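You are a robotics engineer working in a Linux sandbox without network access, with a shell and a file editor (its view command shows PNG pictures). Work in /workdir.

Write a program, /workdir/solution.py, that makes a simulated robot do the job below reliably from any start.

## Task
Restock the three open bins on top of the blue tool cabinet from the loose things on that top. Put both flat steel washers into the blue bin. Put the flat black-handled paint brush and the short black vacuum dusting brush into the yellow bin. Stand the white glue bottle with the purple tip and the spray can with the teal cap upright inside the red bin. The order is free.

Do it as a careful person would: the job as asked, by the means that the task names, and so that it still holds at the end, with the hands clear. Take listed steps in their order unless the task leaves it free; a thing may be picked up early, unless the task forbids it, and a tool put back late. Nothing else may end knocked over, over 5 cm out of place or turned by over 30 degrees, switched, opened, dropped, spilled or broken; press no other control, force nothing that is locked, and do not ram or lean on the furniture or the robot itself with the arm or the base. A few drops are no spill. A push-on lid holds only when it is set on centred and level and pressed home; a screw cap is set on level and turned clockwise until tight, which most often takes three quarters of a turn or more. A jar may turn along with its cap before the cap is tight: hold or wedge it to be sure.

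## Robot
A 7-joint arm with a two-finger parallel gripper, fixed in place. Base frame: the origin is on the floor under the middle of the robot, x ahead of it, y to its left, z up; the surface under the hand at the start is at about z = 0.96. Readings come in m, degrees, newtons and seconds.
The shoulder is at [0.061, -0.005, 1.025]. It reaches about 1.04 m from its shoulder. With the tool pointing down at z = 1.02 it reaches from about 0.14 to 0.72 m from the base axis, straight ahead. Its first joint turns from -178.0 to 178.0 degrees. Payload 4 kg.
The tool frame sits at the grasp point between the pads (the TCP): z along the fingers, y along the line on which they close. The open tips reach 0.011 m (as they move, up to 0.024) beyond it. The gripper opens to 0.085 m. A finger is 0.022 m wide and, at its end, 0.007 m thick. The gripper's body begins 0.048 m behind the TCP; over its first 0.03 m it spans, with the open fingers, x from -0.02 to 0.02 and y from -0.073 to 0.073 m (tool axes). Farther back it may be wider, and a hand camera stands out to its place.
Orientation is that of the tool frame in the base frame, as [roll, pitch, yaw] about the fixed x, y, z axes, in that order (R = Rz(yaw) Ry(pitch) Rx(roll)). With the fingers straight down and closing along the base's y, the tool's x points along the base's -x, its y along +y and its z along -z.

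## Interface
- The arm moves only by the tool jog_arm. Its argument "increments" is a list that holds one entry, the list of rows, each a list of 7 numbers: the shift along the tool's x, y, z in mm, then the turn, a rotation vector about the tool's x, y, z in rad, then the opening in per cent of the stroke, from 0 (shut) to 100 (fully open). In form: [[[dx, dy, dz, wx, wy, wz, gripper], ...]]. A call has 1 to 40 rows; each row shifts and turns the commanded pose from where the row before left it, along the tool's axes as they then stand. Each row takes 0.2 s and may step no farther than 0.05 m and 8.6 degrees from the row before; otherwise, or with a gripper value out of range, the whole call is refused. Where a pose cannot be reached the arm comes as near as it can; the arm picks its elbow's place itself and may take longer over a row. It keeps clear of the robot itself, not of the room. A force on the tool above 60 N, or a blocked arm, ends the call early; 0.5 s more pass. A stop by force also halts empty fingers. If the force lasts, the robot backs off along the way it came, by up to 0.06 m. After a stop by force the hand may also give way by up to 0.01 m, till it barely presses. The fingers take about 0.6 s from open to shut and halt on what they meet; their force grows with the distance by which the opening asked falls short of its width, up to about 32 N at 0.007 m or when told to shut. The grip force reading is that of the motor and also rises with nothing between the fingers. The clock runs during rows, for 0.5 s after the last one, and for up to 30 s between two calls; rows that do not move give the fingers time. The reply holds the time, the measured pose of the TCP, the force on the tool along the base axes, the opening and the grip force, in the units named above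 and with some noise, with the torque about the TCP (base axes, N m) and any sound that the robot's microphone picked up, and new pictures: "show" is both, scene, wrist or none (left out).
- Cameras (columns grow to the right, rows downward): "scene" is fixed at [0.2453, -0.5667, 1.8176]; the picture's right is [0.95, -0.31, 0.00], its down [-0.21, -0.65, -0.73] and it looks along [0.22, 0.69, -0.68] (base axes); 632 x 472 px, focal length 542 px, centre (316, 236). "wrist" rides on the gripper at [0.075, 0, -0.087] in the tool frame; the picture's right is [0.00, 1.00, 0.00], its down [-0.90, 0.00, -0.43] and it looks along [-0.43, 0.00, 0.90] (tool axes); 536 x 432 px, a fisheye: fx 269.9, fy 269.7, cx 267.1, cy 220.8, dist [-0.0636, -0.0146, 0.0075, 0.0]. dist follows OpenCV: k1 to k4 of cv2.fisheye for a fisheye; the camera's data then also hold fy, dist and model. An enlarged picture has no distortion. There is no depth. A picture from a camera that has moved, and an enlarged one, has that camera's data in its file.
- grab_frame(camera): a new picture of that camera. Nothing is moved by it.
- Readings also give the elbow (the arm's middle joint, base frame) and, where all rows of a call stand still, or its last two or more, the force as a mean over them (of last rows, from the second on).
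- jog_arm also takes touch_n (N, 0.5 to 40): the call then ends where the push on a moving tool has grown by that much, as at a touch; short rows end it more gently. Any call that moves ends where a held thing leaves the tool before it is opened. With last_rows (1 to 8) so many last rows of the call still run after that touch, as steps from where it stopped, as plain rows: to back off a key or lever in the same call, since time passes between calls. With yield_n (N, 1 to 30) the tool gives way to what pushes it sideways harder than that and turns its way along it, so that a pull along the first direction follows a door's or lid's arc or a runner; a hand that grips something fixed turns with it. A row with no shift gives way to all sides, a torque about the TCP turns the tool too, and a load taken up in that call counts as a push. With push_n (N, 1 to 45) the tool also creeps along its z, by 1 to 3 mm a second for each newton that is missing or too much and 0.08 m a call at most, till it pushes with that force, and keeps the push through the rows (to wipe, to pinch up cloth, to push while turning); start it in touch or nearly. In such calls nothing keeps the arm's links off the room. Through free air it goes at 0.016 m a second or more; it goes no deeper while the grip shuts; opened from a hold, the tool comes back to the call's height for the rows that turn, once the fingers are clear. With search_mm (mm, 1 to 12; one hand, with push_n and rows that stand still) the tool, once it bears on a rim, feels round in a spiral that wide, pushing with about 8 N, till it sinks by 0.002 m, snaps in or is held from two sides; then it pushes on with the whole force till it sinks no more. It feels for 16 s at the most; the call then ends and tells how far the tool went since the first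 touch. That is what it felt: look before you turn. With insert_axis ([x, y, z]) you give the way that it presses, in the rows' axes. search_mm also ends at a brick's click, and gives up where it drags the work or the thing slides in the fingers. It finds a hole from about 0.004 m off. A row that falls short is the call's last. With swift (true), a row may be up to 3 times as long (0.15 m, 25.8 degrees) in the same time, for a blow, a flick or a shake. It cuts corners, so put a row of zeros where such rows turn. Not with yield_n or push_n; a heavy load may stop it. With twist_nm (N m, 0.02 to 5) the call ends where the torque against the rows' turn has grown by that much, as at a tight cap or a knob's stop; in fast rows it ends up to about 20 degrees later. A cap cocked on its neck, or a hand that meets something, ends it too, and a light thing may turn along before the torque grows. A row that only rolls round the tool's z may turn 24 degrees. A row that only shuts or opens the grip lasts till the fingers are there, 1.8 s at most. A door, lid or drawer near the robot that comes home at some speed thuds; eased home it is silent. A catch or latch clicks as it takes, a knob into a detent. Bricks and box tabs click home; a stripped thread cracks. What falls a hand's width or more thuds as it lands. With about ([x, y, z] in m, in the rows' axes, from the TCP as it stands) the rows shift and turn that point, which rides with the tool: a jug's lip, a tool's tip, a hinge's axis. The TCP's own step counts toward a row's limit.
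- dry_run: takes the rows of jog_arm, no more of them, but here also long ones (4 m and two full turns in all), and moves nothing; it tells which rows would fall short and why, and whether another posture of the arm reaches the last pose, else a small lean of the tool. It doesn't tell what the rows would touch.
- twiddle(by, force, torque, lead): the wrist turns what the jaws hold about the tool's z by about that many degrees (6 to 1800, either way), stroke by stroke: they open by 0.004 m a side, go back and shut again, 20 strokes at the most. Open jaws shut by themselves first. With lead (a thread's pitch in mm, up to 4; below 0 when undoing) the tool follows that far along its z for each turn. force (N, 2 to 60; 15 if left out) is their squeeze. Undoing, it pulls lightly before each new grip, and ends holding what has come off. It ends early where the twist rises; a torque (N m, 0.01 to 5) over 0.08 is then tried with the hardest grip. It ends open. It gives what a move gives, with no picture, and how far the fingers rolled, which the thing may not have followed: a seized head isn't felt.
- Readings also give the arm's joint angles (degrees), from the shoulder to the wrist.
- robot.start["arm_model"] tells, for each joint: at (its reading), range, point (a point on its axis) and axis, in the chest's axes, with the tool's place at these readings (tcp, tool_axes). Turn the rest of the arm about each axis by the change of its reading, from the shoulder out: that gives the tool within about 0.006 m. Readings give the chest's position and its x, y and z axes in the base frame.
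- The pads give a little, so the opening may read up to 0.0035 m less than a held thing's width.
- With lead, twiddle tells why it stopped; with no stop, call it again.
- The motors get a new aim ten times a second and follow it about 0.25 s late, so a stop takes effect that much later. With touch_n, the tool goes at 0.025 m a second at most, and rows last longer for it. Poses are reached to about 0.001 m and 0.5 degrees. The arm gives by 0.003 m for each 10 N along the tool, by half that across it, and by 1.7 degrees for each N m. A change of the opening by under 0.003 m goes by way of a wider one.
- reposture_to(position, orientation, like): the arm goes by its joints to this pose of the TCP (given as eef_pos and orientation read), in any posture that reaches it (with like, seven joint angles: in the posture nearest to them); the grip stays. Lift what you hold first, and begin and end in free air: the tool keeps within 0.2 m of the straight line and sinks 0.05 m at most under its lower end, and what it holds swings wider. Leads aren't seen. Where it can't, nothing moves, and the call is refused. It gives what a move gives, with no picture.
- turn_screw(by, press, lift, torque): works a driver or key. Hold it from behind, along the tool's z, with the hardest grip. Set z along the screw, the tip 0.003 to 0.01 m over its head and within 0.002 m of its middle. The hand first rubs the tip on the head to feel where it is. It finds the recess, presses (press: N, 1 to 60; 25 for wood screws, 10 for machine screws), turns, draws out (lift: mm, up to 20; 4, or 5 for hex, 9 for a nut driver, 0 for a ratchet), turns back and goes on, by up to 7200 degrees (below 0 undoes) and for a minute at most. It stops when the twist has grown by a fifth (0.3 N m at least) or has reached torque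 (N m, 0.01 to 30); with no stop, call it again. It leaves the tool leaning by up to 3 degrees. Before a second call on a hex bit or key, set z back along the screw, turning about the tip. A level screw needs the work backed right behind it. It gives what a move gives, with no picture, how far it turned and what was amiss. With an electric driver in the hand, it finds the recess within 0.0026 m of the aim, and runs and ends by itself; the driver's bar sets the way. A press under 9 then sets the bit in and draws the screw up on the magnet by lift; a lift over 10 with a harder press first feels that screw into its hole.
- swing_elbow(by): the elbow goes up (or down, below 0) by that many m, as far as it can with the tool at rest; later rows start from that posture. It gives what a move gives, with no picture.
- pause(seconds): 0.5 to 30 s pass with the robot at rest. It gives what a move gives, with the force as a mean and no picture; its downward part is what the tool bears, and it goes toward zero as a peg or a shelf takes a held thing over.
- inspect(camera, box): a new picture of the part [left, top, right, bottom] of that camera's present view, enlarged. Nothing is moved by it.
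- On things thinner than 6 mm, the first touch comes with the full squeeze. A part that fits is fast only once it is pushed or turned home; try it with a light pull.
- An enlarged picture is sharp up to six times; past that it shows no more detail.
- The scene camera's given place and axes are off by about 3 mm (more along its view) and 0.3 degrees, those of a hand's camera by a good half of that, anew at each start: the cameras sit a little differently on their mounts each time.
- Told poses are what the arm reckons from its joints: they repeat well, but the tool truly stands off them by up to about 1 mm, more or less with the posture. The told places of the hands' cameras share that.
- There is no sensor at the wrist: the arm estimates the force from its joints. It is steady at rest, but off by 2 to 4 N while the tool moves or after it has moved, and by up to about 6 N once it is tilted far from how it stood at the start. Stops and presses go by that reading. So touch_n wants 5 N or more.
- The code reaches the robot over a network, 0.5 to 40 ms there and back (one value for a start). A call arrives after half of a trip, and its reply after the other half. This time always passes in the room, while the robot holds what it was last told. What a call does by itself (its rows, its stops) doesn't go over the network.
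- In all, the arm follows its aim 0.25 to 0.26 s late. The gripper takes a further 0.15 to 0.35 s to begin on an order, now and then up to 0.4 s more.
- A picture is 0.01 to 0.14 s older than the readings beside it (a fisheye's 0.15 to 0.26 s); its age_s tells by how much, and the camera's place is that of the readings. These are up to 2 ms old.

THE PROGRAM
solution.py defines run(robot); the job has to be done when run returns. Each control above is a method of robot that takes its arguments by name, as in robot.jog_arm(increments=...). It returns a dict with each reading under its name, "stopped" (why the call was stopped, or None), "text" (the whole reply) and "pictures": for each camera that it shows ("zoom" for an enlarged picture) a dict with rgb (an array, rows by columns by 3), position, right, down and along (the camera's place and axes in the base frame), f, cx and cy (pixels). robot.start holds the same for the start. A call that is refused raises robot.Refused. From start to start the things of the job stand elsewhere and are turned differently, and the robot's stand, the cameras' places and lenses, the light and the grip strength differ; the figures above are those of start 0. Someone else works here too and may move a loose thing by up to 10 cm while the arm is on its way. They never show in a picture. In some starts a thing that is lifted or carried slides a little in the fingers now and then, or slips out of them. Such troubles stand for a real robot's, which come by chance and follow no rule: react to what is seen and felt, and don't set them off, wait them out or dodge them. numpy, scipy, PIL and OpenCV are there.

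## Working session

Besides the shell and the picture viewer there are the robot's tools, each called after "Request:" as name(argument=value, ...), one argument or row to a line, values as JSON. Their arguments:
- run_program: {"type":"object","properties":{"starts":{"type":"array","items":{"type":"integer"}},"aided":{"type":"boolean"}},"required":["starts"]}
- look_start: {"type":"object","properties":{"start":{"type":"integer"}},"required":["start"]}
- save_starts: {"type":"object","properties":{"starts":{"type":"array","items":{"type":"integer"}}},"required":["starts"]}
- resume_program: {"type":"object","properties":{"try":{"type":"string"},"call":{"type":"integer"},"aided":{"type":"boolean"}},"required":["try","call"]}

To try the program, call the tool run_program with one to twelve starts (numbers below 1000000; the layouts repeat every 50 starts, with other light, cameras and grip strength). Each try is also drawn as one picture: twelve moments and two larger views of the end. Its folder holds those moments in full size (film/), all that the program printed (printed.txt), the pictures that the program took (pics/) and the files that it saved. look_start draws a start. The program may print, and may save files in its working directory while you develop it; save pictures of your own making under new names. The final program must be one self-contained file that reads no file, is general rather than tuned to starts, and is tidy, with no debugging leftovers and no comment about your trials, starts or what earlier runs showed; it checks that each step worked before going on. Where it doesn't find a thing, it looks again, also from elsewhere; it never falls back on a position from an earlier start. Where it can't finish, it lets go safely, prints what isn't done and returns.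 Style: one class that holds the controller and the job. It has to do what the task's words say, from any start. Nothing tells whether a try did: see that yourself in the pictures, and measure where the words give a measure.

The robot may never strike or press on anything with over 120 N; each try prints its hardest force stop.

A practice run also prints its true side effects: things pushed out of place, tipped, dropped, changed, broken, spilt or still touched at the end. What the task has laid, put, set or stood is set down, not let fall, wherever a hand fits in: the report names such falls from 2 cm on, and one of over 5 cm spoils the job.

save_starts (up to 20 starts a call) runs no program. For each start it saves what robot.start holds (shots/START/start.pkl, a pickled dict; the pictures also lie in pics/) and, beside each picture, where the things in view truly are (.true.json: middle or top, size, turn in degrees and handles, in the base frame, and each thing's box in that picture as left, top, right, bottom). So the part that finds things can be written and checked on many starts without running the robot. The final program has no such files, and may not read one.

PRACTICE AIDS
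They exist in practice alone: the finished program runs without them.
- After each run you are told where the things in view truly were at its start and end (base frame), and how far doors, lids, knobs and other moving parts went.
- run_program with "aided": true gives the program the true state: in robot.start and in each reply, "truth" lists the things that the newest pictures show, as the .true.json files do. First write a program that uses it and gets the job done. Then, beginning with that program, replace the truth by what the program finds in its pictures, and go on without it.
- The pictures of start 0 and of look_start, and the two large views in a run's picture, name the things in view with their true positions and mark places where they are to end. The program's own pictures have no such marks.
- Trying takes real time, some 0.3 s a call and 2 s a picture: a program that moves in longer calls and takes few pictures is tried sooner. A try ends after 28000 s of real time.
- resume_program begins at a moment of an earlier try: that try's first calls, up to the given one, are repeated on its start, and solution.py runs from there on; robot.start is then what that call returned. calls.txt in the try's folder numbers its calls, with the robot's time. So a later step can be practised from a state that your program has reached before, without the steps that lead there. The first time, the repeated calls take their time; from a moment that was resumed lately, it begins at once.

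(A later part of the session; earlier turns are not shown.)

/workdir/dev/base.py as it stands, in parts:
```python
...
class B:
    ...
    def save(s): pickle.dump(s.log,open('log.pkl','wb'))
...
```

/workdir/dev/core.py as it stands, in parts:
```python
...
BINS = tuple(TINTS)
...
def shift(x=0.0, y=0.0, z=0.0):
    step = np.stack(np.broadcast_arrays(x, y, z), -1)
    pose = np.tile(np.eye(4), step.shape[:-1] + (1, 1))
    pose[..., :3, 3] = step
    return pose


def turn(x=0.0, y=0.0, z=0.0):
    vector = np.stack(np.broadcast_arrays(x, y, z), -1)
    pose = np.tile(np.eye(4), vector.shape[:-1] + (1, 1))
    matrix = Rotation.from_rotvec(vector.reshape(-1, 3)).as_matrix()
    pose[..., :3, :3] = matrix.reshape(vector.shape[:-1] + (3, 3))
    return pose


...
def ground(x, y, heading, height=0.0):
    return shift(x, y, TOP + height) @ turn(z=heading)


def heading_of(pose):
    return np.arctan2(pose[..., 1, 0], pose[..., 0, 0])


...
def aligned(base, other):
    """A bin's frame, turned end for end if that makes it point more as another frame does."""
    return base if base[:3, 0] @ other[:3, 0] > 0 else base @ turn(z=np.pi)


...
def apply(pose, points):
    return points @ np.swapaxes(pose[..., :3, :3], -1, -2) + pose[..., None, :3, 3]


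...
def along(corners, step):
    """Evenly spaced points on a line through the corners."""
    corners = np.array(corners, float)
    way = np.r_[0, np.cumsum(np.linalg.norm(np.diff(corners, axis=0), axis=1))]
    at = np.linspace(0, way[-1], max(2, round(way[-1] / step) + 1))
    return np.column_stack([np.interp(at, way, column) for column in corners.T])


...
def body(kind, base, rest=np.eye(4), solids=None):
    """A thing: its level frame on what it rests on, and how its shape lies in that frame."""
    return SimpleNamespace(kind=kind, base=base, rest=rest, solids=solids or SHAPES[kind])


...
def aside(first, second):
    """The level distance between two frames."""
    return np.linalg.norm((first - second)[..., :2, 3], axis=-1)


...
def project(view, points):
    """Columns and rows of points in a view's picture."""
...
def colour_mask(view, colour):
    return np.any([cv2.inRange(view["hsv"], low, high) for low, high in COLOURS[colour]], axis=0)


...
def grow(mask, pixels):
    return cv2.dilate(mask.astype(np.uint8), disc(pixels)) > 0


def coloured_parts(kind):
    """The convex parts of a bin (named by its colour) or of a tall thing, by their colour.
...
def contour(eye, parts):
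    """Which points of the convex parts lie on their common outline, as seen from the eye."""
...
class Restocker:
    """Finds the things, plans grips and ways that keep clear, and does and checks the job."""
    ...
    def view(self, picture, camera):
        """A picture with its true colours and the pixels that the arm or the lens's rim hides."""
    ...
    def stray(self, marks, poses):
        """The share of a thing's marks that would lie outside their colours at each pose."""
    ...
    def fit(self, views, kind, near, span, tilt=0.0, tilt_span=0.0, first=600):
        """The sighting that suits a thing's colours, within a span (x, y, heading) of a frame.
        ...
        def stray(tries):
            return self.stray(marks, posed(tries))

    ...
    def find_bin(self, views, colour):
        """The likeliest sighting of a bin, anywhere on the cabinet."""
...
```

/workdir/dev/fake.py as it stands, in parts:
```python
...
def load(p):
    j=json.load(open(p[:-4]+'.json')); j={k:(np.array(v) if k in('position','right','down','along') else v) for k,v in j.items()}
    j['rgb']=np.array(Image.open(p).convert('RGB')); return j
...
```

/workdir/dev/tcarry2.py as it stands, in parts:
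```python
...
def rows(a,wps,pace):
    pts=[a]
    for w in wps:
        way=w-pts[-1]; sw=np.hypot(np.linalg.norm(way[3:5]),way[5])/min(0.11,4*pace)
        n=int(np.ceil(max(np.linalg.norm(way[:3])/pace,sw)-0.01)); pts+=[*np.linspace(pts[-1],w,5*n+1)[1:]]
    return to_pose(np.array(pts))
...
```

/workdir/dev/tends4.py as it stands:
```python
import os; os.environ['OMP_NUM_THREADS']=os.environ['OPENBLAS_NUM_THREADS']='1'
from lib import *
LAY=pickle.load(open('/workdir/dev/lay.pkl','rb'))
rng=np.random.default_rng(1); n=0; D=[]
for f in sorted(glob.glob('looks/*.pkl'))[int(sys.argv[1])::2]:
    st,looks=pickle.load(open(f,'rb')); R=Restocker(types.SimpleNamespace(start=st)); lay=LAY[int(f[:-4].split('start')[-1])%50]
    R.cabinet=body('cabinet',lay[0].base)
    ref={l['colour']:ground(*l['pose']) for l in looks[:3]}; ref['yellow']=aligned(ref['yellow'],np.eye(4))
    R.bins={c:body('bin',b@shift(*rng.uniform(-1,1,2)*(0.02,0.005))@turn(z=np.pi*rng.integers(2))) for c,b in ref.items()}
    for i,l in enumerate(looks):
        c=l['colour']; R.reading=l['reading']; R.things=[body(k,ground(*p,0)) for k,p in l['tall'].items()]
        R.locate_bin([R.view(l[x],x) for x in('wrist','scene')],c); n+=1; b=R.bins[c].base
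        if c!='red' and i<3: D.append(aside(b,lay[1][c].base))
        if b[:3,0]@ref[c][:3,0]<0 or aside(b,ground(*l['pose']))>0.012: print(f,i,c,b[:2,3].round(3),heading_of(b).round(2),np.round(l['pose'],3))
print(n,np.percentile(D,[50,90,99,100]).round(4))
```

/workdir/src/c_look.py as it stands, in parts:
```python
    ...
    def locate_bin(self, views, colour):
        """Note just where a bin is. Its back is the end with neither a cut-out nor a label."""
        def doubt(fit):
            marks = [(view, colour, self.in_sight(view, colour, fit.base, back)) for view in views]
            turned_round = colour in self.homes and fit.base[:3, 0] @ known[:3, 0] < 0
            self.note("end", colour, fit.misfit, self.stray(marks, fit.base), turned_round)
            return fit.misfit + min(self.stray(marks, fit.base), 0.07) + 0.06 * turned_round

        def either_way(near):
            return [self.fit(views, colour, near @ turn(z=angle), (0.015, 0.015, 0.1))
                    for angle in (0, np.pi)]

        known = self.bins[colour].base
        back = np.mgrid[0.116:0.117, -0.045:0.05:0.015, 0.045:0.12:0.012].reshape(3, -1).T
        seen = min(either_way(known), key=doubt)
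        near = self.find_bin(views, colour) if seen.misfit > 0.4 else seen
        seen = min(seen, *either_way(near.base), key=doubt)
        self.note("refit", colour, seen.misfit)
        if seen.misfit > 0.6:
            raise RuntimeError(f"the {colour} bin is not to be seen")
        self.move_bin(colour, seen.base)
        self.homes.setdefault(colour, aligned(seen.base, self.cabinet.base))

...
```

```bash
cd /workdir/dev && time timeout 570 python3 tplan2.py $(seq 0 2 49)
```

```text
0 25s s 1.1/0.0 r12 | g 0.1/0.0 r24 | p 2.2/1.7 r4 h2 | d 1.0/0.7 r11 h5 | w 2.3/0.2 r11 h2 | w 0.2/0.2 r10 h1
2 21s s 1.1/0.0 r13 | g 0.1/0.0 r24 | p 2.2/1.7 r4 h2 | d 1.9/1.2 r8 h9 | w 0.2/0.2 r12 h3 | w 0.2/0.2 r12 h1
4 21s s 1.1/0.0 r13 | g 0.3/0.0 r24 | p 2.2/1.7 r4 h2 | d 0.8/0.6 r12 h5 | w 5.5/0.6 r11 h6 | w 24.7/0.2 r10 h1
6 22s s 1.1/0.0 r13 | g 0.3/0.0 r24 | p 2.2/1.7 r4 h2 | d 1.1/0.8 r11 h8 | w 0.2/0.2 r12 h3 | w 0.5/0.2 r10 h1
8 22s s 1.1/0.0 r13 | g 0.4/0.0 r24 | p 1.4/1.2 r6 h1 | d 2.3/1.4 r11 h10 | w 10.7/0.7 r12 h4 | w 3.9/1.1 r11 h8
10 21s s 1.1/0.0 r12 | g 0.2/0.0 r24 | p 2.2/1.7 r4 h2 | d 0.8/0.6 r12 h5 | w 2.4/0.5 r12 h3 | w 0.2/0.2 r10 h1
12 23s s 1.1/-0.0 r13 | g 0.2/0.0 r24 | p 2.7/1.7 r6 h8 | d 1.5/1.2 r12 h10 | w 0.4/0.3 r11 h2 | w 0.2/0.2 r10 h1
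14 22s s 1.1/-0.0 r12 | g 0.1/0.0 r24 | p 7.2/2.8 r3 h11 | d 1.8/1.2 r9 h9 | w 0.3/0.2 r11 h2 | w 0.2/0.2 r12 h1
16 21s s 1.1/0.0 r12 | g 0.1/0.0 r24 | p 2.3/1.8 r4 h2 | d 1.0/0.6 r12 h7 | w 0.3/0.2 r11 h2 | w 0.2/0.2 r10 h1
18 23s s 1.1/0.0 r13 | g 0.2/0.0 r24 | p 2.2/1.4 r8 h8 | d 0.9/0.9 r11 h7 | w 0.2/0.2 r11 h2 | w 0.2/0.2 r9 h1
20 25s s 1.1/0.0 r12 | g 0.2/0.0 r24 | p 2.2/1.7 r4 h2 | d 0.8/0.6 r12 h5 | w 0.3/0.2 r11 h2 | w 0.2/0.2 r10 h1
22 23s s 1.1/0.0 r13 | g 0.1/0.0 r24 | p 2.8/1.6 r5 h3 | d 1.5/1.3 r9 h-2 | w 28.5/0.2 r10 h2 | w 0.2/0.2 r10 h1
24 27s s 1.1/-0.0 r12 | g 0.2/0.0 r24 | p 2.2/1.7 r4 h2 | d 1.1/0.8 r11 h8 | w 0.3/0.3 r11 h2 | w 0.8/0.2 r10 h1
26 24s s 1.1/0.0 r12 | g 0.1/0.0 r24 | p 2.2/1.7 r4 h2 | d 1.9/1.2 r8 h9 | w 0.3/0.2 r12 h1 | w 0.2/0.2 r12 h0
28 26s s 1.1/-0.0 r13 | g 0.1/0.0 r24 | p 2.2/1.7 r4 h2 | d 1.0/0.7 r11 h5 | w 0.4/0.3 r9 h1 | w 0.2/0.1 r10 h2
30 23s s 1.1/0.0 r12 | g 0.3/0.0 r24 | p 2.2/1.7 r4 h2 | d 0.8/0.6 r12 h5 | w 0.2/0.2 r11 h2 | w 0.2/0.2 r10 h1
32 20s s 1.1/0.0 r13 | g 0.1/0.0 r24 | p 1.9/1.5 r6 h7 | d 2.0/1.5 r9 h10 | w 0.4/0.4 r11 h4 | w 10.1/0.4 r12 h5
34 22s s 1.1/0.0 r12 | g 0.5/0.0 r24 | p 2.2/1.7 r4 h2 | d 0.8/0.6 r12 h6 | w 0.4/0.3 r12 h3 | w 0.3/0.2 r11 h2
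36 20s s 1.1/0.0 r13 | g 0.4/0.0 r24 | p 2.6/1.6 r6 h8 | d 2.1/1.2 r10 h10 | w 3.4/0.8 r12 h5 | w 1.6/0.2 r10 h1
38 22s s 1.1/0.0 r12 | g 0.1/0.0 r24 | p 1.7/1.4 r5 h1 | d 0.9/0.8 r12 h8 | w 0.9/0.2 r11 h2 | w 0.2/0.2 r10 h1
40 25s s 1.1/0.0 r12 | g 0.1/0.0 r24 | p 2.2/1.7 r4 h2 | d 1.0/0.7 r11 h5 | w 0.2/0.2 r10 h2 | w 0.2/0.2 r12 h1
42 25s s 1.1/-0.0 r13 | g 0.5/0.0 r24 | p 2.8/2.0 r4 h5 | d 2.4/2.1 r9 h12 | w 1.5/0.6 r12 h5 | w 0.2/0.2 r11 h2
44 27s s 1.1/-0.0 r12 | g 0.5/0.0 r24 | p 2.8/2.0 r4 h5 | d 2.4/2.1 r9 h12 | w 0.4/0.4 r12 h4 | w 0.3/0.2 r12 h1
46 26s s 1.1/-0.0 r13 | g 0.4/0.0 r24 | p 3.1/2.2 r6 h11 | d 2.6/1.7 r12 h10 | w 3.0/0.6 r12 h5 | w 4.4/0.5 r11 h4
48 22s s 1.1/0.0 r13 | g 0.2/0.0 r24 | p 2.0/1.7 r4 h2 | d 1.6/1.2 r9 h9 | w 0.3/0.2 r11 h2 | w 7.8/0.3 r12 h3
real	4m56.954s
user	9m13.916s
sys	0m13.772s
```

```bash
cd /workdir/dev && python3 - <<'E'
from lib import *
from PIL import Image
ims=[]
for f,i in (('032_start182',1),('061_start2019',0)):
    st,looks=pickle.load(open(f'/workdir/dev/looks/{f}.pkl','rb')); R=Restocker(types.SimpleNamespace(start=st)); l=looks[i]; R.reading=l['reading']
    print([(t['name'],t.get('centre',t.get('top')),t['yaw']) for t in st.get('truth',[]) if 'bin' in t['name']]); print([(l['colour'],np.round(l['pose'],3).tolist()) for l in looks])
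    for cam in('wrist','scene'):
        v=R.view(l[cam],cam); im=v['rgb'].copy(); m=colour_mask(v,l['colour']); im[grow(m,1)&~m]=(0,255,0); im[grow(v['hidden'],1)&~v['hidden']]=(255,0,255); ims.append(cv2.resize(im,(632,472)))
Image.fromarray(np.vstack([np.hstack(ims[:2]),np.hstack(ims[2:])])).save('/workdir/dev/v.png')
E
```

```text
[('parts bin', [0.739, 0.065, 1.022], 168.0), ('parts bin', [0.707, 0.3, 1.022], -90.0), ('parts bin', [0.664, -0.168, 0.964], 92.0)]
[('red', [0.665, -0.168, -3.094]), ('blue', [0.739, 0.065, -1.775]), ('yellow', [0.705, 0.3, 0.006]), ('red', [0.665, -0.168, -3.102]), ('red', [0.664, -0.168, -3.093]), ('yellow', [0.705, 0.299, 0.007]), ('yellow', [0.705, 0.3, 0.003]), ('blue', [0.739, 0.066, -1.776]), ('blue', [0.739, 0.066, -1.763])]
[('parts bin', [0.657, 0.08, 1.022], -90.0), ('parts bin', [0.657, 0.3, 1.022], -90.0)]
[('red', [0.654, -0.139, -0.009]), ('blue', [0.656, 0.081, -0.0]), ('yellow', [0.655, 0.299, 0.001]), ('red', [0.654, -0.139, 3.141]), ('red', [0.657, -0.139, -0.004]), ('blue', [0.656, 0.08, -0.005]), ('yellow', [0.655, 0.3, -0.003]), ('red', [0.656, -0.138, -0.002])]
```

View /workdir/dev/v.png

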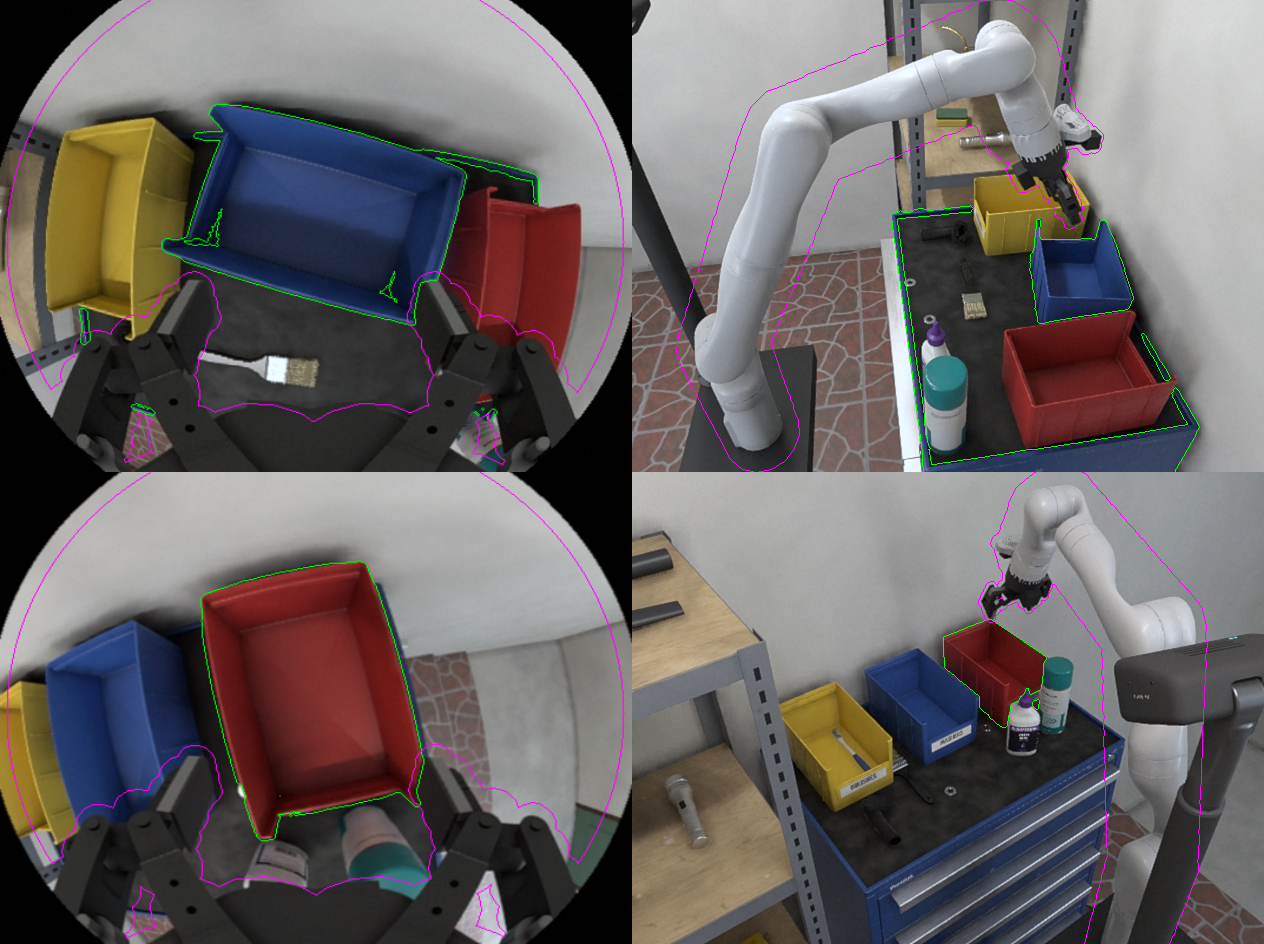

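```bash
cd /workdir && python3 - <<'E'
def sub(f,a,b):
    s=open(f).read(); assert s.count(a)==1,(f,a,s.count(a)); open(f,'w').write(s.replace(a,b))
f='src/c_look.py'
sub(f,'''        def either_way(near):
            return [self.fit(views, colour, near @ turn(z=angle), (0.015, 0.015, 0.1))
                    for angle in (0, np.pi)]
''','''        def either_way(near):
            fits = [self.fit(views, colour, near @ turn(z=angle), (span, span, 0.1), first=150)
                    for angle in (0, np.pi) for span in (0.015, 0.04)]
            return min(fits, key=doubt)
''')
sub(f,'''        seen = min(either_way(known), key=doubt)
        near = self.find_bin(views, colour) if seen.misfit > 0.4 else seen
        seen = min(seen, *either_way(near.base), key=doubt)
''','''        seen = either_way(known)
        if seen.misfit > 0.4:
            seen = min(seen, either_way(self.find_bin(views, colour).base), key=doubt)
''')
E
cd dev; sed -i 's/(0.02,0.005)/(0.03,0.008)/' tends4.py; time (python3 tends4.py 0 & (sleep 2; python3 tends4.py 1); wait)
```

```text
looks/039_start216.pkl 5 yellow [0.656 0.302] 0.0 [0.669 0.301 3.137]
443 [0.0017 0.003  0.0044 0.0048]
looks/037_start202.pkl 8 blue [0.641 0.079] -0.0 [ 0.656  0.079 -0.011]
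439 [0.0017 0.0034 0.0051 0.0126]
real	1m50.583s
user	3m26.298s
sys	0m2.057s
```

```bash
cd /workdir/dev && python3 - <<'E'
from lib import *
from PIL import Image
LAY=pickle.load(open('/workdir/dev/lay.pkl','rb'))
ims=[]
for f,i in (('037_start202',7),('037_start202',8)):
    st,looks=pickle.load(open(f'/workdir/dev/looks/{f}.pkl','rb')); R=Restocker(types.SimpleNamespace(start=st)); l=looks[i]; R.reading=l['reading']
    R.cabinet=body('cabinet',LAY[2][0].base); R.bins={x['colour']:body('bin',ground(*x['pose'])) for x in looks[:3]}
    V=[R.view(l[c],c) for c in('wrist','scene')]
    print([(round(x,3),round(float(R.fit(V,'blue',ground(x,0.079,0),(0.0005,0.002,0.01)).misfit),2)) for x in np.arange(0.635,0.665,0.003).tolist()])
    for v in V:
        im=v['rgb'].copy(); m=colour_mask(v,l['colour']); im[grow(m,1)&~m]=(0,255,0); im[grow(v['hidden'],1)&~v['hidden']]=(255,0,255)
        P=ground(0.657,0.08,0); parts=[apply(P,p) for p in coloured_parts('blue')['blue']]; pts=np.vstack(parts)[contour(v['position'],parts)]
        for u,w in zip(*project(v,pts)): cv2.circle(im,(int(u),int(w)),1,(255,255,0),-1)
        ims.append(cv2.resize(im,(632,472)))
Image.fromarray(np.vstack([np.hstack(ims[:2]),np.hstack(ims[2:])])).save('/workdir/dev/v.png')
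E
```

```text
[(0.635, 0.3), (0.638, 0.25), (0.641, 0.21), (0.644, 0.24), (0.647, 0.25), (0.65, 0.28), (0.653, 0.26), (0.656, 0.23), (0.659, 0.23), (0.662, 0.31), (0.665, 0.36)]
[(0.635, 0.24), (0.638, 0.23), (0.641, 0.23), (0.644, 0.23), (0.647, 0.26), (0.65, 0.3), (0.653, 0.26), (0.656, 0.23), (0.659, 0.29), (0.662, 0.42), (0.665, 0.41)]
```

View /workdir/dev/v.png

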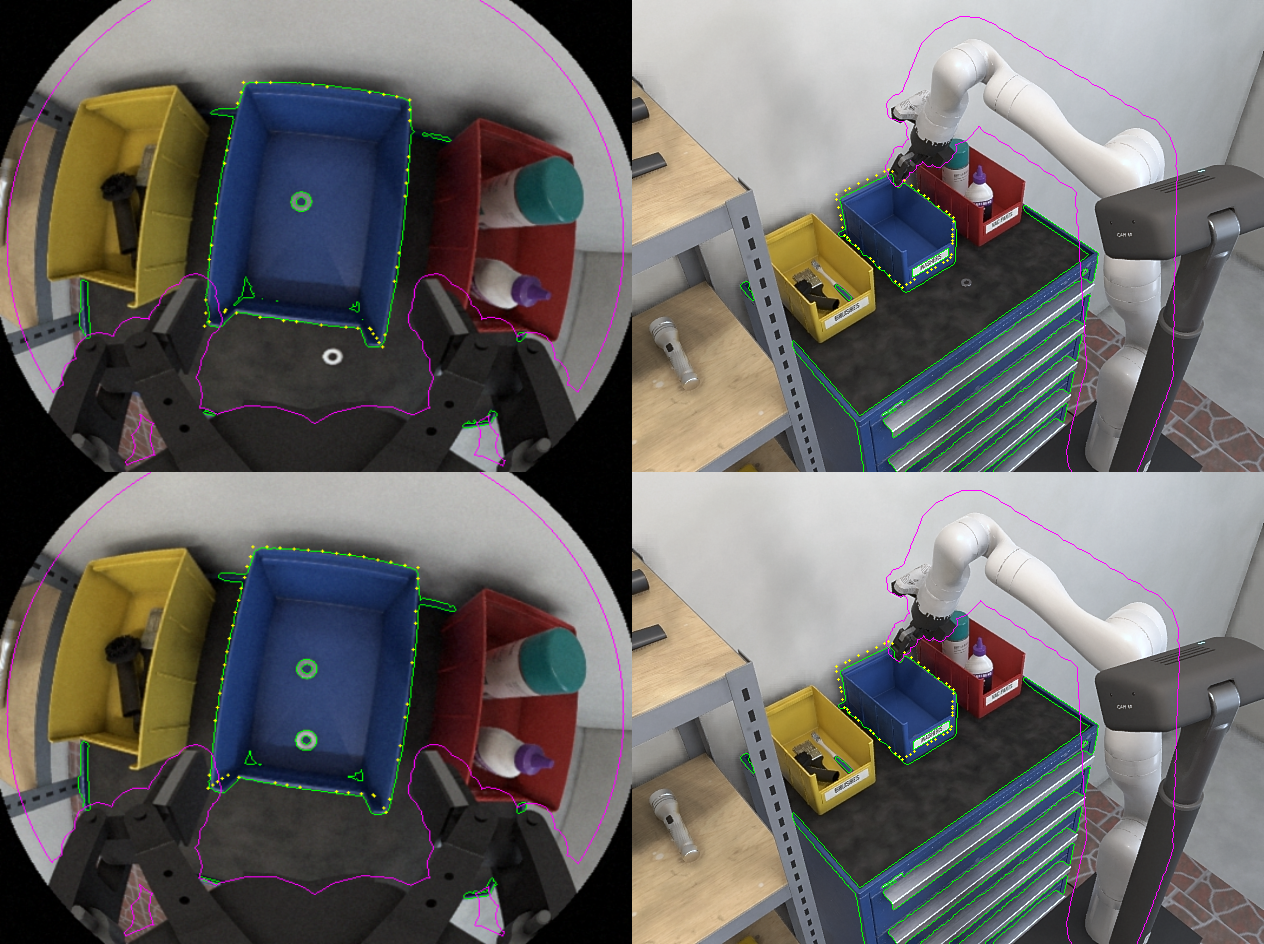

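```bash
cd /workdir && python3 - <<'E'
def sub(f,a,b):
    s=open(f).read(); assert s.count(a)==1,(f,a,s.count(a)); open(f,'w').write(s.replace(a,b))
f='src/c_look.py'
sub(f,'''            fits = [self.fit(views, colour, near @ turn(z=angle), (span, span, 0.1), first=150)
''','''            fits = [self.fit(close, colour, near @ turn(z=angle), (span, span, 0.1), first=150)
''')
sub(f,'''        known = self.bins[colour].base
''','''        known, close = self.bins[colour].base, [view for view in views if view["on_hand"]]
''')
sub(f,'''self.stray(marks, fit.base), turned_round)''','''self.stray(marks, fit.base), turned_round, heading_of(fit.base))''')
E
cd dev; cat > tends4.py <<'E'
import os; os.environ['OMP_NUM_THREADS']=os.environ['OPENBLAS_NUM_THREADS']='1'
from lib import *
LAY=pickle.load(open('/workdir/dev/lay.pkl','rb'))
rng=np.random.default_rng(1); n=0; D=[]; M=[]; F=[]
for f in sorted(glob.glob('looks/*.pkl'))[int(sys.argv[1])::2]:
    st,looks=pickle.load(open(f,'rb')); R=Restocker(types.SimpleNamespace(start=st)); lay=LAY[int(f[:-4].split('start')[-1])%50]
    R.cabinet=body('cabinet',lay[0].base)
    ref={l['colour']:ground(*l['pose']) for l in looks[:3]}; ref['yellow']=aligned(ref['yellow'],np.eye(4))
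    R.bins={c:body('bin',b@shift(*rng.uniform(-1,1,2)*(0.03,0.008))@turn(z=np.pi*rng.integers(2))) for c,b in ref.items()}
    for i,l in enumerate(looks):
        N=[]; R.note=lambda *a:N.append(a)
        c=l['colour']; R.reading=l['reading']; R.things=[body(k,ground(*p,0)) for k,p in l['tall'].items()]
        R.locate_bin([R.view(l[x],x) for x in('wrist','scene')],c); n+=1; b=R.bins[c].base
        e=[(np.cos(a[5]-heading_of(ref[c]))>0,a[2]+min(a[3],.07)+.06*a[4]) for a in N if a[0]=='end']
        M.append(min(v for ok,v in e if not ok)-min(v for ok,v in e if ok)); F.append([a[2] for a in N if a[0]=='refit'][0])
        if c!='red' and i<3: D.append(aside(b,lay[1][c].base))
        if M[-1]<0.05 or F[-1]>0.4 or aside(b,ground(*l['pose']))>0.008: print(f,i,c,b[:2,3].round(3),heading_of(b).round(2),np.round(l['pose'],3),round(M[-1],3),round(F[-1],2))
print(n,np.percentile(D,[50,90,99,100]).round(4),np.sort(M)[:5].round(3),np.percentile(F,[50,90,99,100]).round(2))
E
time (python3 tends4.py 0 & (sleep 2; python3 tends4.py 1); wait)
```

```text
looks/032_start175.pkl 1 blue [0.789 0.031] -3.14 [0.757 0.031 0.002] -0.049 0.26
looks/032_start175.pkl 4 blue [0.791 0.031] 3.14 [0.757 0.031 0.004] -0.126 0.3
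looks/032_start175.pkl 8 blue [0.79 0.03] -3.14 [0.757 0.031 0.003] -0.096 0.3
looks/032_start178.pkl 1 blue [ 0.559 -0.006] 0.08 [ 0.582 -0.005 -3.061] -0.01 0.31
looks/032_start178.pkl 7 blue [ 0.558 -0.006] 0.08 [ 0.583 -0.005 -3.068] -0.069 0.33
looks/032_start178.pkl 8 blue [ 0.558 -0.006] 0.08 [ 0.583 -0.005 -3.059] -0.064 0.3
looks/032_start180.pkl 1 blue [0.709 0.029] -0.0 [ 0.71   0.03  -0.003] 0.045 0.28
looks/032_start182.pkl 0 red [ 0.641 -0.168] 0.04 [ 0.665 -0.168 -3.094] -0.078 0.22
looks/032_start182.pkl 1 blue [0.734 0.041] 1.37 [ 0.739  0.065 -1.775] -0.022 0.18
looks/032_start182.pkl 3 red [ 0.642 -0.168] 0.04 [ 0.665 -0.168 -3.102] -0.014 0.29
looks/032_start182.pkl 4 red [ 0.644 -0.168] 0.05 [ 0.664 -0.168 -3.093] -0.082 0.25
looks/032_start182.pkl 7 blue [0.734 0.042] 1.37 [ 0.739  0.066 -1.776] -0.068 0.26
looks/032_start182.pkl 8 blue [0.734 0.041] 1.38 [ 0.739  0.066 -1.763] -0.045 0.17
looks/033_start188.pkl 0 red [ 0.627 -0.187] 0.3 [ 0.649 -0.179 -2.844] -0.1 0.27
looks/033_start188.pkl 3 red [ 0.628 -0.187] 0.29 [ 0.65  -0.181 -2.846] -0.054 0.33
looks/033_start188.pkl 4 red [ 0.625 -0.187] 0.3 [ 0.651 -0.179 -2.844] -0.128 0.27
looks/033_start190.pkl 0 red [ 0.585 -0.189] -0.23 [ 0.6   -0.193  2.915] -0.047 0.29
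looks/033_start190.pkl 3 red [ 0.605 -0.195] 2.92 [ 0.604 -0.195  2.906] 0.002 0.33
looks/034_start198.pkl 0 red [ 0.649 -0.207] -0.09 [ 0.671 -0.209  3.049] -0.145 0.3
looks/034_start198.pkl 1 blue [ 0.691 -0.008] 0.08 [ 0.711 -0.008 -3.056] -0.019 0.34
looks/034_start198.pkl 3 red [ 0.648 -0.206] -0.1 [ 0.672 -0.212  3.053] -0.185 0.38
looks/034_start198.pkl 4 blue [ 0.692 -0.008] 0.08 [ 0.713 -0.007 -3.065] -0.118 0.31
looks/034_start198.pkl 6 red [ 0.654 -0.209] -0.09 [ 0.671 -0.21   3.06 ] -0.074 0.39
looks/034_start198.pkl 7 blue [ 0.696 -0.009] 0.08 [ 0.713 -0.008 -3.066] -0.138 0.33
looks/034_start198.pkl 9 red [ 0.65  -0.206] -0.1 [ 0.672 -0.21   3.043] -0.138 0.33
looks/037_start203.pkl 0 red [ 0.683 -0.175] 0.03 [ 0.696 -0.175 -3.105] -0.064 0.22
looks/037_start203.pkl 3 red [ 0.685 -0.174] 0.03 [ 0.705 -0.174 -3.119] -0.03 0.28
looks/037_start203.pkl 4 red [ 0.685 -0.175] 0.03 [ 0.706 -0.174 -3.119] -0.049 0.22
looks/037_start205.pkl 0 red [ 0.647 -0.181] 2.97 [ 0.644 -0.18   2.962] 0.049 0.35
looks/037_start207.pkl 0 red [ 0.624 -0.155] 0.09 [ 0.647 -0.153 -3.058] -0.017 0.31
looks/037_start207.pkl 1 blue [0.74  0.031] -3.13 [0.705 0.03  0.003] -0.038 0.3
looks/037_start207.pkl 3 red [ 0.624 -0.155] 0.08 [ 0.647 -0.153 -3.049] -0.108 0.32
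looks/037_start207.pkl 4 red [ 0.627 -0.155] 0.08 [ 0.647 -0.154 -3.052] -0.063 0.23
looks/037_start211.pkl 0 red [ 0.637 -0.153] -0.09 [ 0.659 -0.156  3.044] -0.077 0.24
looks/037_start211.pkl 3 red [ 0.636 -0.153] -0.09 [ 0.658 -0.156  3.049] -0.124 0.22
looks/037_start211.pkl 4 red [ 0.637 -0.153] -0.09 [ 0.658 -0.155  3.037] -0.11 0.24
looks/039_start216.pkl 5 yellow [0.656 0.302] 0.0 [0.669 0.301 3.137] 0.207 0.2
looks/040_start215.pkl 8 blue [0.74  0.027] 1.64 [0.739 0.027 1.641] 0.016 0.24
looks/040_start218.pkl 0 red [ 0.643 -0.165] -0.03 [ 0.661 -0.165  3.122] -0.015 0.23
looks/040_start218.pkl 3 red [ 0.644 -0.166] -0.03 [ 0.666 -0.166  3.115] -0.098 0.29
looks/040_start218.pkl 4 red [ 0.646 -0.166] -0.03 [ 0.665 -0.166  3.112] -0.099 0.28
looks/040_start218.pkl 7 red [ 0.65  -0.166] -0.02 [ 0.665 -0.166  3.112] -0.113 0.23
looks/041_start321.pkl 1 blue [0.679 0.003] 3.06 [ 0.643  0.006 -0.071] -0.049 0.38
looks/041_start321.pkl 2 yellow [0.743 0.251] -3.13 [ 0.706  0.25  -3.136] -0.038 0.29
looks/041_start321.pkl 5 yellow [0.738 0.251] -3.13 [ 0.707  0.25  -3.138] -0.021 0.23
looks/041_start321.pkl 6 yellow [0.745 0.25 ] 3.14 [ 0.708  0.25  -3.141] -0.002 0.25
looks/041_start321.pkl 7 blue [0.644 0.008] -0.07 [ 0.643  0.007 -0.085] 0.024 0.39
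looks/047_start1038.pkl 0 red [ 0.628 -0.187] 0.3 [ 0.652 -0.18  -2.845] -0.059 0.25
looks/047_start1038.pkl 3 red [ 0.629 -0.187] 0.3 [ 0.651 -0.18  -2.846] -0.179 0.23
looks/047_start1038.pkl 4 red [ 0.627 -0.187] 0.29 [ 0.651 -0.18  -2.846] -0.084 0.29
looks/047_start30.pkl 0 red [ 0.691 -0.16 ] -0.06 [ 0.711 -0.162  3.078] -0.013 0.27
looks/047_start30.pkl 2 yellow [0.706 0.25 ] -0.01 [ 0.705  0.25  -0.006] 0.037 0.24
looks/047_start30.pkl 3 red [ 0.695 -0.16 ] -0.06 [ 0.714 -0.162  3.069] -0.002 0.38
looks/047_start30.pkl 4 red [ 0.696 -0.16 ] -0.07 [ 0.715 -0.162  3.078] -0.044 0.26
looks/047_start30.pkl 7 red [ 0.694 -0.161] -0.06 [ 0.715 -0.162  3.075] -0.061 0.27
looks/049_start2007.pkl 0 red [ 0.654 -0.154] -3.07 [ 0.65  -0.154 -3.063] 0.031 0.37
looks/049_start2007.pkl 9 red [ 0.65  -0.154] -3.06 [ 0.649 -0.154 -3.06 ] 0.054 0.41
looks/052_start2005.pkl 0 red [ 0.621 -0.175] -0.19 [ 0.646 -0.18   2.953] -0.039 0.26
looks/052_start2005.pkl 3 red [ 0.624 -0.176] -0.18 [ 0.645 -0.18   2.959] -0.055 0.28
looks/052_start2005.pkl 4 red [ 0.622 -0.175] -0.18 [ 0.645 -0.18   2.963] -0.146 0.27
looks/052_start208.pkl 8 blue [0.756 0.027] 0.03 [0.757 0.029 0.012] 0.216 0.4
looks/061_start2015.pkl 4 red [ 0.757 -0.19 ] 0.01 [ 0.765 -0.19   0.001] 0.237 0.25
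looks/061_start2015.pkl 5 blue [0.742 0.028] 1.65 [0.743 0.028 1.648] 0.01 0.26
looks/072_start2053.pkl 0 red [ 0.683 -0.172] 0.02 [ 0.696 -0.172 -3.11 ] -0.003 0.2
looks/072_start2053.pkl 3 red [ 0.69  -0.172] 0.03 [ 0.705 -0.172 -3.113] -0.123 0.21
looks/072_start2053.pkl 4 red [ 0.689 -0.171] 0.02 [ 0.705 -0.172 -3.113] -0.022 0.21
443 [0.0018 0.0042 0.0357 0.0362] [-0.185 -0.179 -0.146 -0.145 -0.138] [0.25 0.32 0.39 0.41]
looks/032_start181.pkl 1 blue [0.749 0.071] 1.44 [0.749 0.072 1.437] 0.027 0.29
looks/032_start185.pkl 1 blue [ 0.704 -0.033] 0.11 [ 0.705 -0.033  0.107] 0.027 0.41
looks/033_start198.pkl 0 red [ 0.649 -0.206] -0.09 [ 0.673 -0.211  3.057] -0.074 0.39
looks/033_start198.pkl 1 blue [ 0.691 -0.009] 0.07 [ 0.711 -0.008 -3.056] -0.02 0.32
looks/033_start198.pkl 3 red [ 0.649 -0.207] -0.1 [ 0.671 -0.21   3.036] -0.038 0.35
looks/033_start198.pkl 4 red [ 0.651 -0.208] -0.1 [ 0.672 -0.21   3.038] -0.113 0.34
looks/033_start198.pkl 7 blue [ 0.697 -0.009] 0.08 [ 0.714 -0.007 -3.061] -0.072 0.34
looks/033_start198.pkl 8 red [ 0.649 -0.207] -0.09 [ 0.671 -0.209  3.05 ] -0.126 0.33
looks/033_start198.pkl 9 blue [ 0.693 -0.009] 0.08 [ 0.714 -0.007 -3.063] -0.109 0.3
looks/035_start170.pkl 0 red [ 0.675 -0.154] -0.17 [ 0.698 -0.158  2.971] -0.025 0.25
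looks/035_start170.pkl 3 red [ 0.677 -0.155] -0.17 [ 0.698 -0.159  2.974] -0.075 0.31
looks/035_start170.pkl 4 red [ 0.679 -0.155] -0.18 [ 0.698 -0.158  2.973] -0.008 0.31
looks/035_start170.pkl 7 red [ 0.693 -0.158] -0.27 [ 0.71  -0.162  2.882] -0.061 0.27
looks/037_start202.pkl 1 blue [0.658 0.08 ] 0.0 [ 0.643  0.08  -0.007] 0.164 0.27
looks/037_start202.pkl 4 red [ 0.657 -0.139] -0.01 [ 0.645 -0.139 -0.003] 0.221 0.25
looks/037_start202.pkl 7 blue [0.657 0.08 ] -0.0 [ 0.643  0.08  -0.006] 0.241 0.28
looks/037_start204.pkl 0 red [ 0.691 -0.218] 0.07 [ 0.714 -0.216 -3.077] -0.057 0.22
looks/037_start204.pkl 1 blue [0.705 0.028] 0.01 [0.707 0.029 0.01 ] 0.158 0.41
looks/037_start204.pkl 3 red [ 0.69  -0.218] 0.07 [ 0.713 -0.217 -3.069] -0.086 0.26
looks/037_start204.pkl 4 red [ 0.69  -0.219] 0.07 [ 0.713 -0.217 -3.078] -0.103 0.23
looks/037_start204.pkl 7 red [ 0.69  -0.217] 0.07 [ 0.713 -0.217 -3.078] -0.107 0.23
looks/037_start204.pkl 8 blue [0.705 0.028] 0.02 [0.707 0.029 0.015] 0.24 0.4
looks/037_start206.pkl 1 blue [ 0.708 -0.021] 0.01 [ 0.707 -0.021  0.004] 0.029 0.24
looks/037_start208.pkl 0 red [ 0.76  -0.187] -0.0 [ 0.753 -0.192  0.023] 0.114 0.39
looks/040_start214.pkl 1 blue [0.69  0.028] -3.14 [ 0.655  0.028 -0.   ] -0.043 0.27
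looks/040_start214.pkl 8 blue [0.656 0.028] 0.01 [ 0.656  0.028 -0.001] 0.045 0.25
looks/040_start217.pkl 0 red [ 0.651 -0.13 ] 0.27 [ 0.676 -0.123 -2.888] -0.056 0.31
looks/040_start217.pkl 1 blue [0.746 0.08 ] -3.14 [0.709 0.08  0.005] -0.017 0.28
looks/040_start217.pkl 3 red [ 0.651 -0.129] 0.26 [ 0.672 -0.124 -2.88 ] -0.093 0.26
looks/040_start217.pkl 4 red [ 0.653 -0.129] 0.27 [ 0.672 -0.124 -2.878] -0.157 0.25
looks/040_start217.pkl 7 red [ 0.651 -0.13 ] 0.27 [ 0.672 -0.124 -2.872] -0.094 0.29
looks/040_start223.pkl 0 red [ 0.732 -0.166] 0.13 [ 0.752 -0.164 -3.014] -0.136 0.19
looks/040_start223.pkl 3 red [ 0.732 -0.167] 0.13 [ 0.754 -0.165 -3.01 ] -0.09 0.25
looks/040_start223.pkl 4 red [ 0.735 -0.166] 0.12 [ 0.754 -0.165 -3.012] -0.139 0.25
looks/040_start223.pkl 7 red [ 0.739 -0.165] 0.12 [ 0.754 -0.164 -3.024] -0.084 0.27
looks/041_start219.pkl 0 red [ 0.653 -0.139] -0.01 [ 0.652 -0.143  0.026] 0.131 0.4
looks/041_start223.pkl 0 red [ 0.732 -0.166] 0.12 [ 0.749 -0.165 -3.015] -0.069 0.22
looks/041_start223.pkl 1 blue [0.79  0.081] 3.14 [0.757 0.08  0.001] -0.04 0.26
looks/041_start223.pkl 3 red [ 0.737 -0.166] 0.12 [ 0.755 -0.164 -3.011] -0.114 0.26
looks/041_start223.pkl 4 red [ 0.735 -0.167] 0.13 [ 0.755 -0.164 -3.012] -0.086 0.3
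looks/041_start223.pkl 7 blue [0.786 0.081] 3.14 [0.757 0.081 0.002] -0.005 0.32
looks/041_start223.pkl 8 blue [0.79  0.081] 3.14 [ 0.758  0.082 -0.006] -0.06 0.3
looks/047_start1016.pkl 0 red [ 0.606 -0.134] -0.1 [ 0.628 -0.136  3.04 ] -0.093 0.28
looks/047_start1016.pkl 3 red [ 0.605 -0.134] -0.1 [ 0.627 -0.136  3.039] -0.02 0.35
looks/047_start1016.pkl 4 red [ 0.603 -0.134] -0.1 [ 0.629 -0.136  3.034] -0.058 0.33
looks/047_start1067.pkl 0 red [ 0.65  -0.128] 0.28 [ 0.672 -0.122 -2.867] -0.096 0.21
looks/047_start1067.pkl 3 red [ 0.651 -0.127] 0.27 [ 0.672 -0.122 -2.869] -0.094 0.29
looks/047_start1067.pkl 4 red [ 0.652 -0.126] 0.27 [ 0.671 -0.122 -2.873] -0.106 0.25
looks/047_start17.pkl 0 red [ 0.649 -0.13 ] 0.27 [ 0.672 -0.123 -2.87 ] -0.127 0.19
looks/047_start17.pkl 3 red [ 0.652 -0.129] 0.27 [ 0.671 -0.124 -2.866] -0.005 0.31
looks/047_start17.pkl 4 red [ 0.652 -0.129] 0.27 [ 0.671 -0.123 -2.869] -0.109 0.26
looks/047_start4.pkl 0 red [ 0.691 -0.216] 0.06 [ 0.714 -0.215 -3.083] -0.003 0.31
looks/047_start4.pkl 3 red [ 0.691 -0.217] 0.06 [ 0.714 -0.216 -3.074] -0.155 0.24
looks/047_start4.pkl 4 blue [0.706 0.03 ] -0.0 [ 0.708  0.03  -0.   ] 0.223 0.42
looks/047_start4.pkl 6 red [ 0.694 -0.217] 0.06 [ 0.713 -0.216 -3.076] -0.062 0.28
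looks/047_start4.pkl 7 red [ 0.695 -0.216] 0.05 [ 0.714 -0.216 -3.081] -0.135 0.22
looks/049_start2004.pkl 0 red [ 0.69  -0.217] 0.06 [ 0.713 -0.216 -3.084] -0.009 0.28
looks/049_start2004.pkl 3 red [ 0.689 -0.218] 0.06 [ 0.713 -0.216 -3.081] -0.058 0.28
looks/049_start2004.pkl 4 red [ 0.691 -0.217] 0.06 [ 0.713 -0.217 -3.077] -0.191 0.22
looks/052_start198.pkl 0 red [ 0.649 -0.207] -0.09 [ 0.673 -0.209  3.043] -0.08 0.36
looks/052_start198.pkl 1 blue [ 0.715 -0.007] -3.06 [ 0.713 -0.007 -3.061] 0.001 0.32
looks/052_start198.pkl 3 red [ 0.651 -0.207] -0.09 [ 0.671 -0.209  3.045] -0.044 0.39
looks/052_start198.pkl 4 red [ 0.649 -0.208] -0.1 [ 0.672 -0.21   3.051] -0.116 0.37
looks/052_start198.pkl 8 red [ 0.652 -0.21 ] -0.11 [ 0.671 -0.211  3.037] -0.132 0.33
looks/052_start198.pkl 9 blue [ 0.714 -0.007] -3.06 [ 0.714 -0.007 -3.07 ] 0.045 0.35
looks/052_start2004.pkl 0 red [ 0.69  -0.217] 0.07 [ 0.713 -0.216 -3.079] -0.052 0.29
looks/052_start2004.pkl 3 red [ 0.691 -0.217] 0.07 [ 0.712 -0.216 -3.078] -0.064 0.28
looks/052_start2004.pkl 4 red [ 0.694 -0.217] 0.05 [ 0.713 -0.217 -3.07 ] -0.123 0.24
looks/052_start2004.pkl 7 red [ 0.689 -0.217] 0.06 [ 0.713 -0.217 -3.073] -0.142 0.24
looks/052_start2007.pkl 0 red [ 0.627 -0.156] 0.08 [ 0.649 -0.154 -3.056] -0.08 0.26
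looks/052_start2007.pkl 3 red [ 0.706 -0.149] -2.96 [ 0.706 -0.149 -2.963] 0.011 0.25
looks/061_start2018.pkl 0 red [ 0.643 -0.164] -0.03 [ 0.66  -0.164  3.116] -0.051 0.19
looks/061_start2018.pkl 3 red [ 0.642 -0.164] -0.03 [ 0.666 -0.165  3.118] -0.031 0.26
looks/061_start2018.pkl 4 red [ 0.653 -0.162] -0.06 [ 0.675 -0.163  3.078] -0.043 0.26
looks/061_start2018.pkl 7 red [ 0.652 -0.162] -0.07 [ 0.675 -0.164  3.089] -0.003 0.28
looks/062_start2022.pkl 6 red [ 0.649 -0.183] 2.9 [ 0.648 -0.183  2.89 ] 0.046 0.38
looks/062_start2030.pkl 0 red [ 0.691 -0.161] -0.08 [ 0.714 -0.164  3.067] -0.069 0.27
looks/062_start2030.pkl 3 red [ 0.69  -0.161] -0.08 [ 0.713 -0.164  3.075] -0.122 0.31
looks/062_start2030.pkl 4 red [ 0.715 -0.164] 3.08 [ 0.715 -0.164  3.079] 0.005 0.33
439 [0.0017 0.0041 0.0335 0.0389] [-0.191 -0.157 -0.155 -0.142 -0.139] [0.26 0.34 0.4  0.42]
real	1m21.080s
user	2m32.049s
sys	0m1.974s
```

```bash
cd /workdir/dev && cat > tends5.py <<'E'
import os; os.environ['OMP_NUM_THREADS']=os.environ['OPENBLAS_NUM_THREADS']='1'
from lib import *
import core
LAY=pickle.load(open('/workdir/dev/lay.pkl','rb'))
def parts2(kind,_old=core.coloured_parts):
    d=_old(kind)
    if kind in BINS:
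        lip=np.array([(-0.1165,0.075,0.125),(-0.1165,0.065,0.125),(-0.116,0.063,0.069),(-0.116,0.073,0.069)])
        d[kind]+=[np.vstack([along([w[i-1],w[i]],0.012) for i in range(4)]) for w in (lip,lip*(1,-1,1))]
    return d
core.coloured_parts=parts2
def xor(v,c,pose):
    sil=np.zeros(v['hidden'].shape,np.uint8)
    for p in parts2(c)[c]: cv2.fillConvexPoly(sil,cv2.convexHull(np.column_stack(project(v,apply(pose,p))).round().astype(np.int32)),1)
    m=colour_mask(v,c); free=~v['hidden']
    return (m&~grow(sil,2)&free).sum()/sil.sum(),((sil>0)&~grow(m,2)&free).sum()/sil.sum()
rng=np.random.default_rng(1); out=[]
for f in sorted(glob.glob('looks/*.pkl'))[int(sys.argv[1])::2]:
    st,looks=pickle.load(open(f,'rb')); R=Restocker(types.SimpleNamespace(start=st)); lay=LAY[int(f[:-4].split('start')[-1])%50]
    R.cabinet=body('cabinet',lay[0].base)
    ref={l['colour']:ground(*l['pose']) for l in looks[:3]}; ref['yellow']=aligned(ref['yellow'],np.eye(4))
    R.bins={c:body('bin',b) for c,b in ref.items()}
    for i,l in enumerate(looks):
        c=l['colour']; R.reading=l['reading']; R.things=[body(k,ground(*p,0)) for k,p in l['tall'].items()]
        V=[R.view(l[x],x) for x in('wrist','scene')]; T=aligned(ground(*l['pose']),ref[c]); near=T@shift(*rng.uniform(-1,1,2)*(0.03,0.008)); rows=[]
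        for a in (0,np.pi):
            for span in (0.015,0.04):
                s=R.fit(V[:1],c,near@turn(z=a),(span,span,0.1),first=150)
                rows.append((s.misfit,*xor(V[0],c,s.base),*xor(V[1],c,s.base),(np.linalg.inv(T)@s.base)[0,3]))
        out.append((f,i,c,np.array(rows)))
pickle.dump(out,open(f'ends5_{sys.argv[1]}.pkl','wb'))
E
cat > an5.py <<'E'
import pickle,numpy as np
np.set_printoptions(linewidth=200,suppress=True)
O=sum((pickle.load(open(f'ends5_{i}.pkl','rb')) for i in (0,1)),[])
E=np.array([o[3] for o in O]); first=np.array([o[1]<3 for o in O])
m,u,g,us,gs,dx=np.moveaxis(E,-1,0)
print('misfit true',np.percentile(m[:,:2].min(1),[50,90,99,100]).round(2))
rules={'m':m,'u':100*u,'u+g':100*(u+g),'u+.3g':100*(u+.3*g),'u+.1g':100*(u+.1*g),'m+u+.3g':m+100*(u+.3*g)}
for k,v in rules.items():
    d=v[:,2:].min(1)-v[:,:2].min(1); e=abs(dx[np.arange(len(v)),v.argmin(1)])
    print(f'{k:10}',np.sort(d[first])[:6].round(2),np.median(d[first]).round(2),'|',np.sort(d[~first])[:8].round(2),np.percentile(e,[50,95,99,100]).round(3))
v=rules['u+.3g']; d=v[:,2:].min(1)-v[:,:2].min(1)
for i in np.argsort(d)[:4]: print(O[i][:3],'\n',E[i].round(3))
E
time (python3 tends5.py 0 & (sleep 2; python3 tends5.py 1); wait); python3 an5.py
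```

```text
misfit true [0.2  0.28 0.33 0.36]
m          [0.   0.02 0.02 0.03 0.04 0.05] 0.23 | [-0.1  -0.02 -0.01  0.02  0.03  0.03  0.05  0.05] [0.001 0.003 0.009 0.032]
u          [0.72 0.83 0.87 0.99 1.09 1.13] 6.27 | [0.05 0.43 0.44 0.58 0.6  0.63 0.68 0.68] [0.001 0.003 0.006 0.014]
u+g        [1.57 2.02 2.03 2.08 2.26 2.29] 10.51 | [1.82 1.91 1.92 1.93 2.31 2.61 2.64 2.68] [0.001 0.003 0.006 0.014]
u+.3g      [1.05 1.45 1.47 1.5  1.54 1.55] 7.74 | [1.18 1.26 1.31 1.37 1.44 1.45 1.48 1.5 ] [0.001 0.003 0.006 0.014]
u+.1g      [0.9  1.04 1.07 1.27 1.3  1.31] 6.77 | [0.68 0.8  0.82 0.92 0.92 0.94 0.95 0.96] [0.001 0.003 0.006 0.014]
m+u+.3g    [1.15 1.51 1.52 1.57 1.66 1.66] 7.97 | [1.33 1.34 1.35 1.41 1.49 1.57 1.57 1.61] [0.001 0.003 0.006 0.014]
('looks/047_start4.pkl', 0, 'red') 
 [[ 0.32   0.011  0.     0.     0.005  0.002]
 [ 0.255  0.009  0.     0.001  0.006 -0.003]
 [ 0.357  0.017  0.007  0.003  0.117  0.023]
 [ 0.456  0.049  0.048  0.     0.074  0.001]]
('looks/034_start198.pkl', 3, 'red') 
 [[ 0.72   0.069  0.054  0.604  0.032  0.018]
 [ 0.303  0.013  0.     0.537  0.003 -0.004]
 [ 0.466  0.022  0.011  0.624  0.027  0.023]
 [ 0.474  0.058  0.052  0.545  0.011 -0.001]]
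('looks/061_start2015.pkl', 5, 'blue') 
 [[0.171 0.037 0.002 0.64  0.413 0.001]
 [0.186 0.037 0.002 0.64  0.412 0.   ]
 [0.239 0.047 0.011 0.551 0.487 0.025]
 [0.517 0.081 0.054 0.57  0.449 0.002]]
('looks/047_start4.pkl', 3, 'red') 
 [[ 0.247  0.007  0.     0.002  0.006 -0.001]
 [ 0.23   0.005  0.     0.     0.006 -0.002]
 [ 0.476  0.046  0.048  0.     0.071  0.002]
 [ 0.331  0.016  0.007  0.003  0.111  0.022]]
real	1m22.222s
user	2m30.818s
sys	0m2.077s
```

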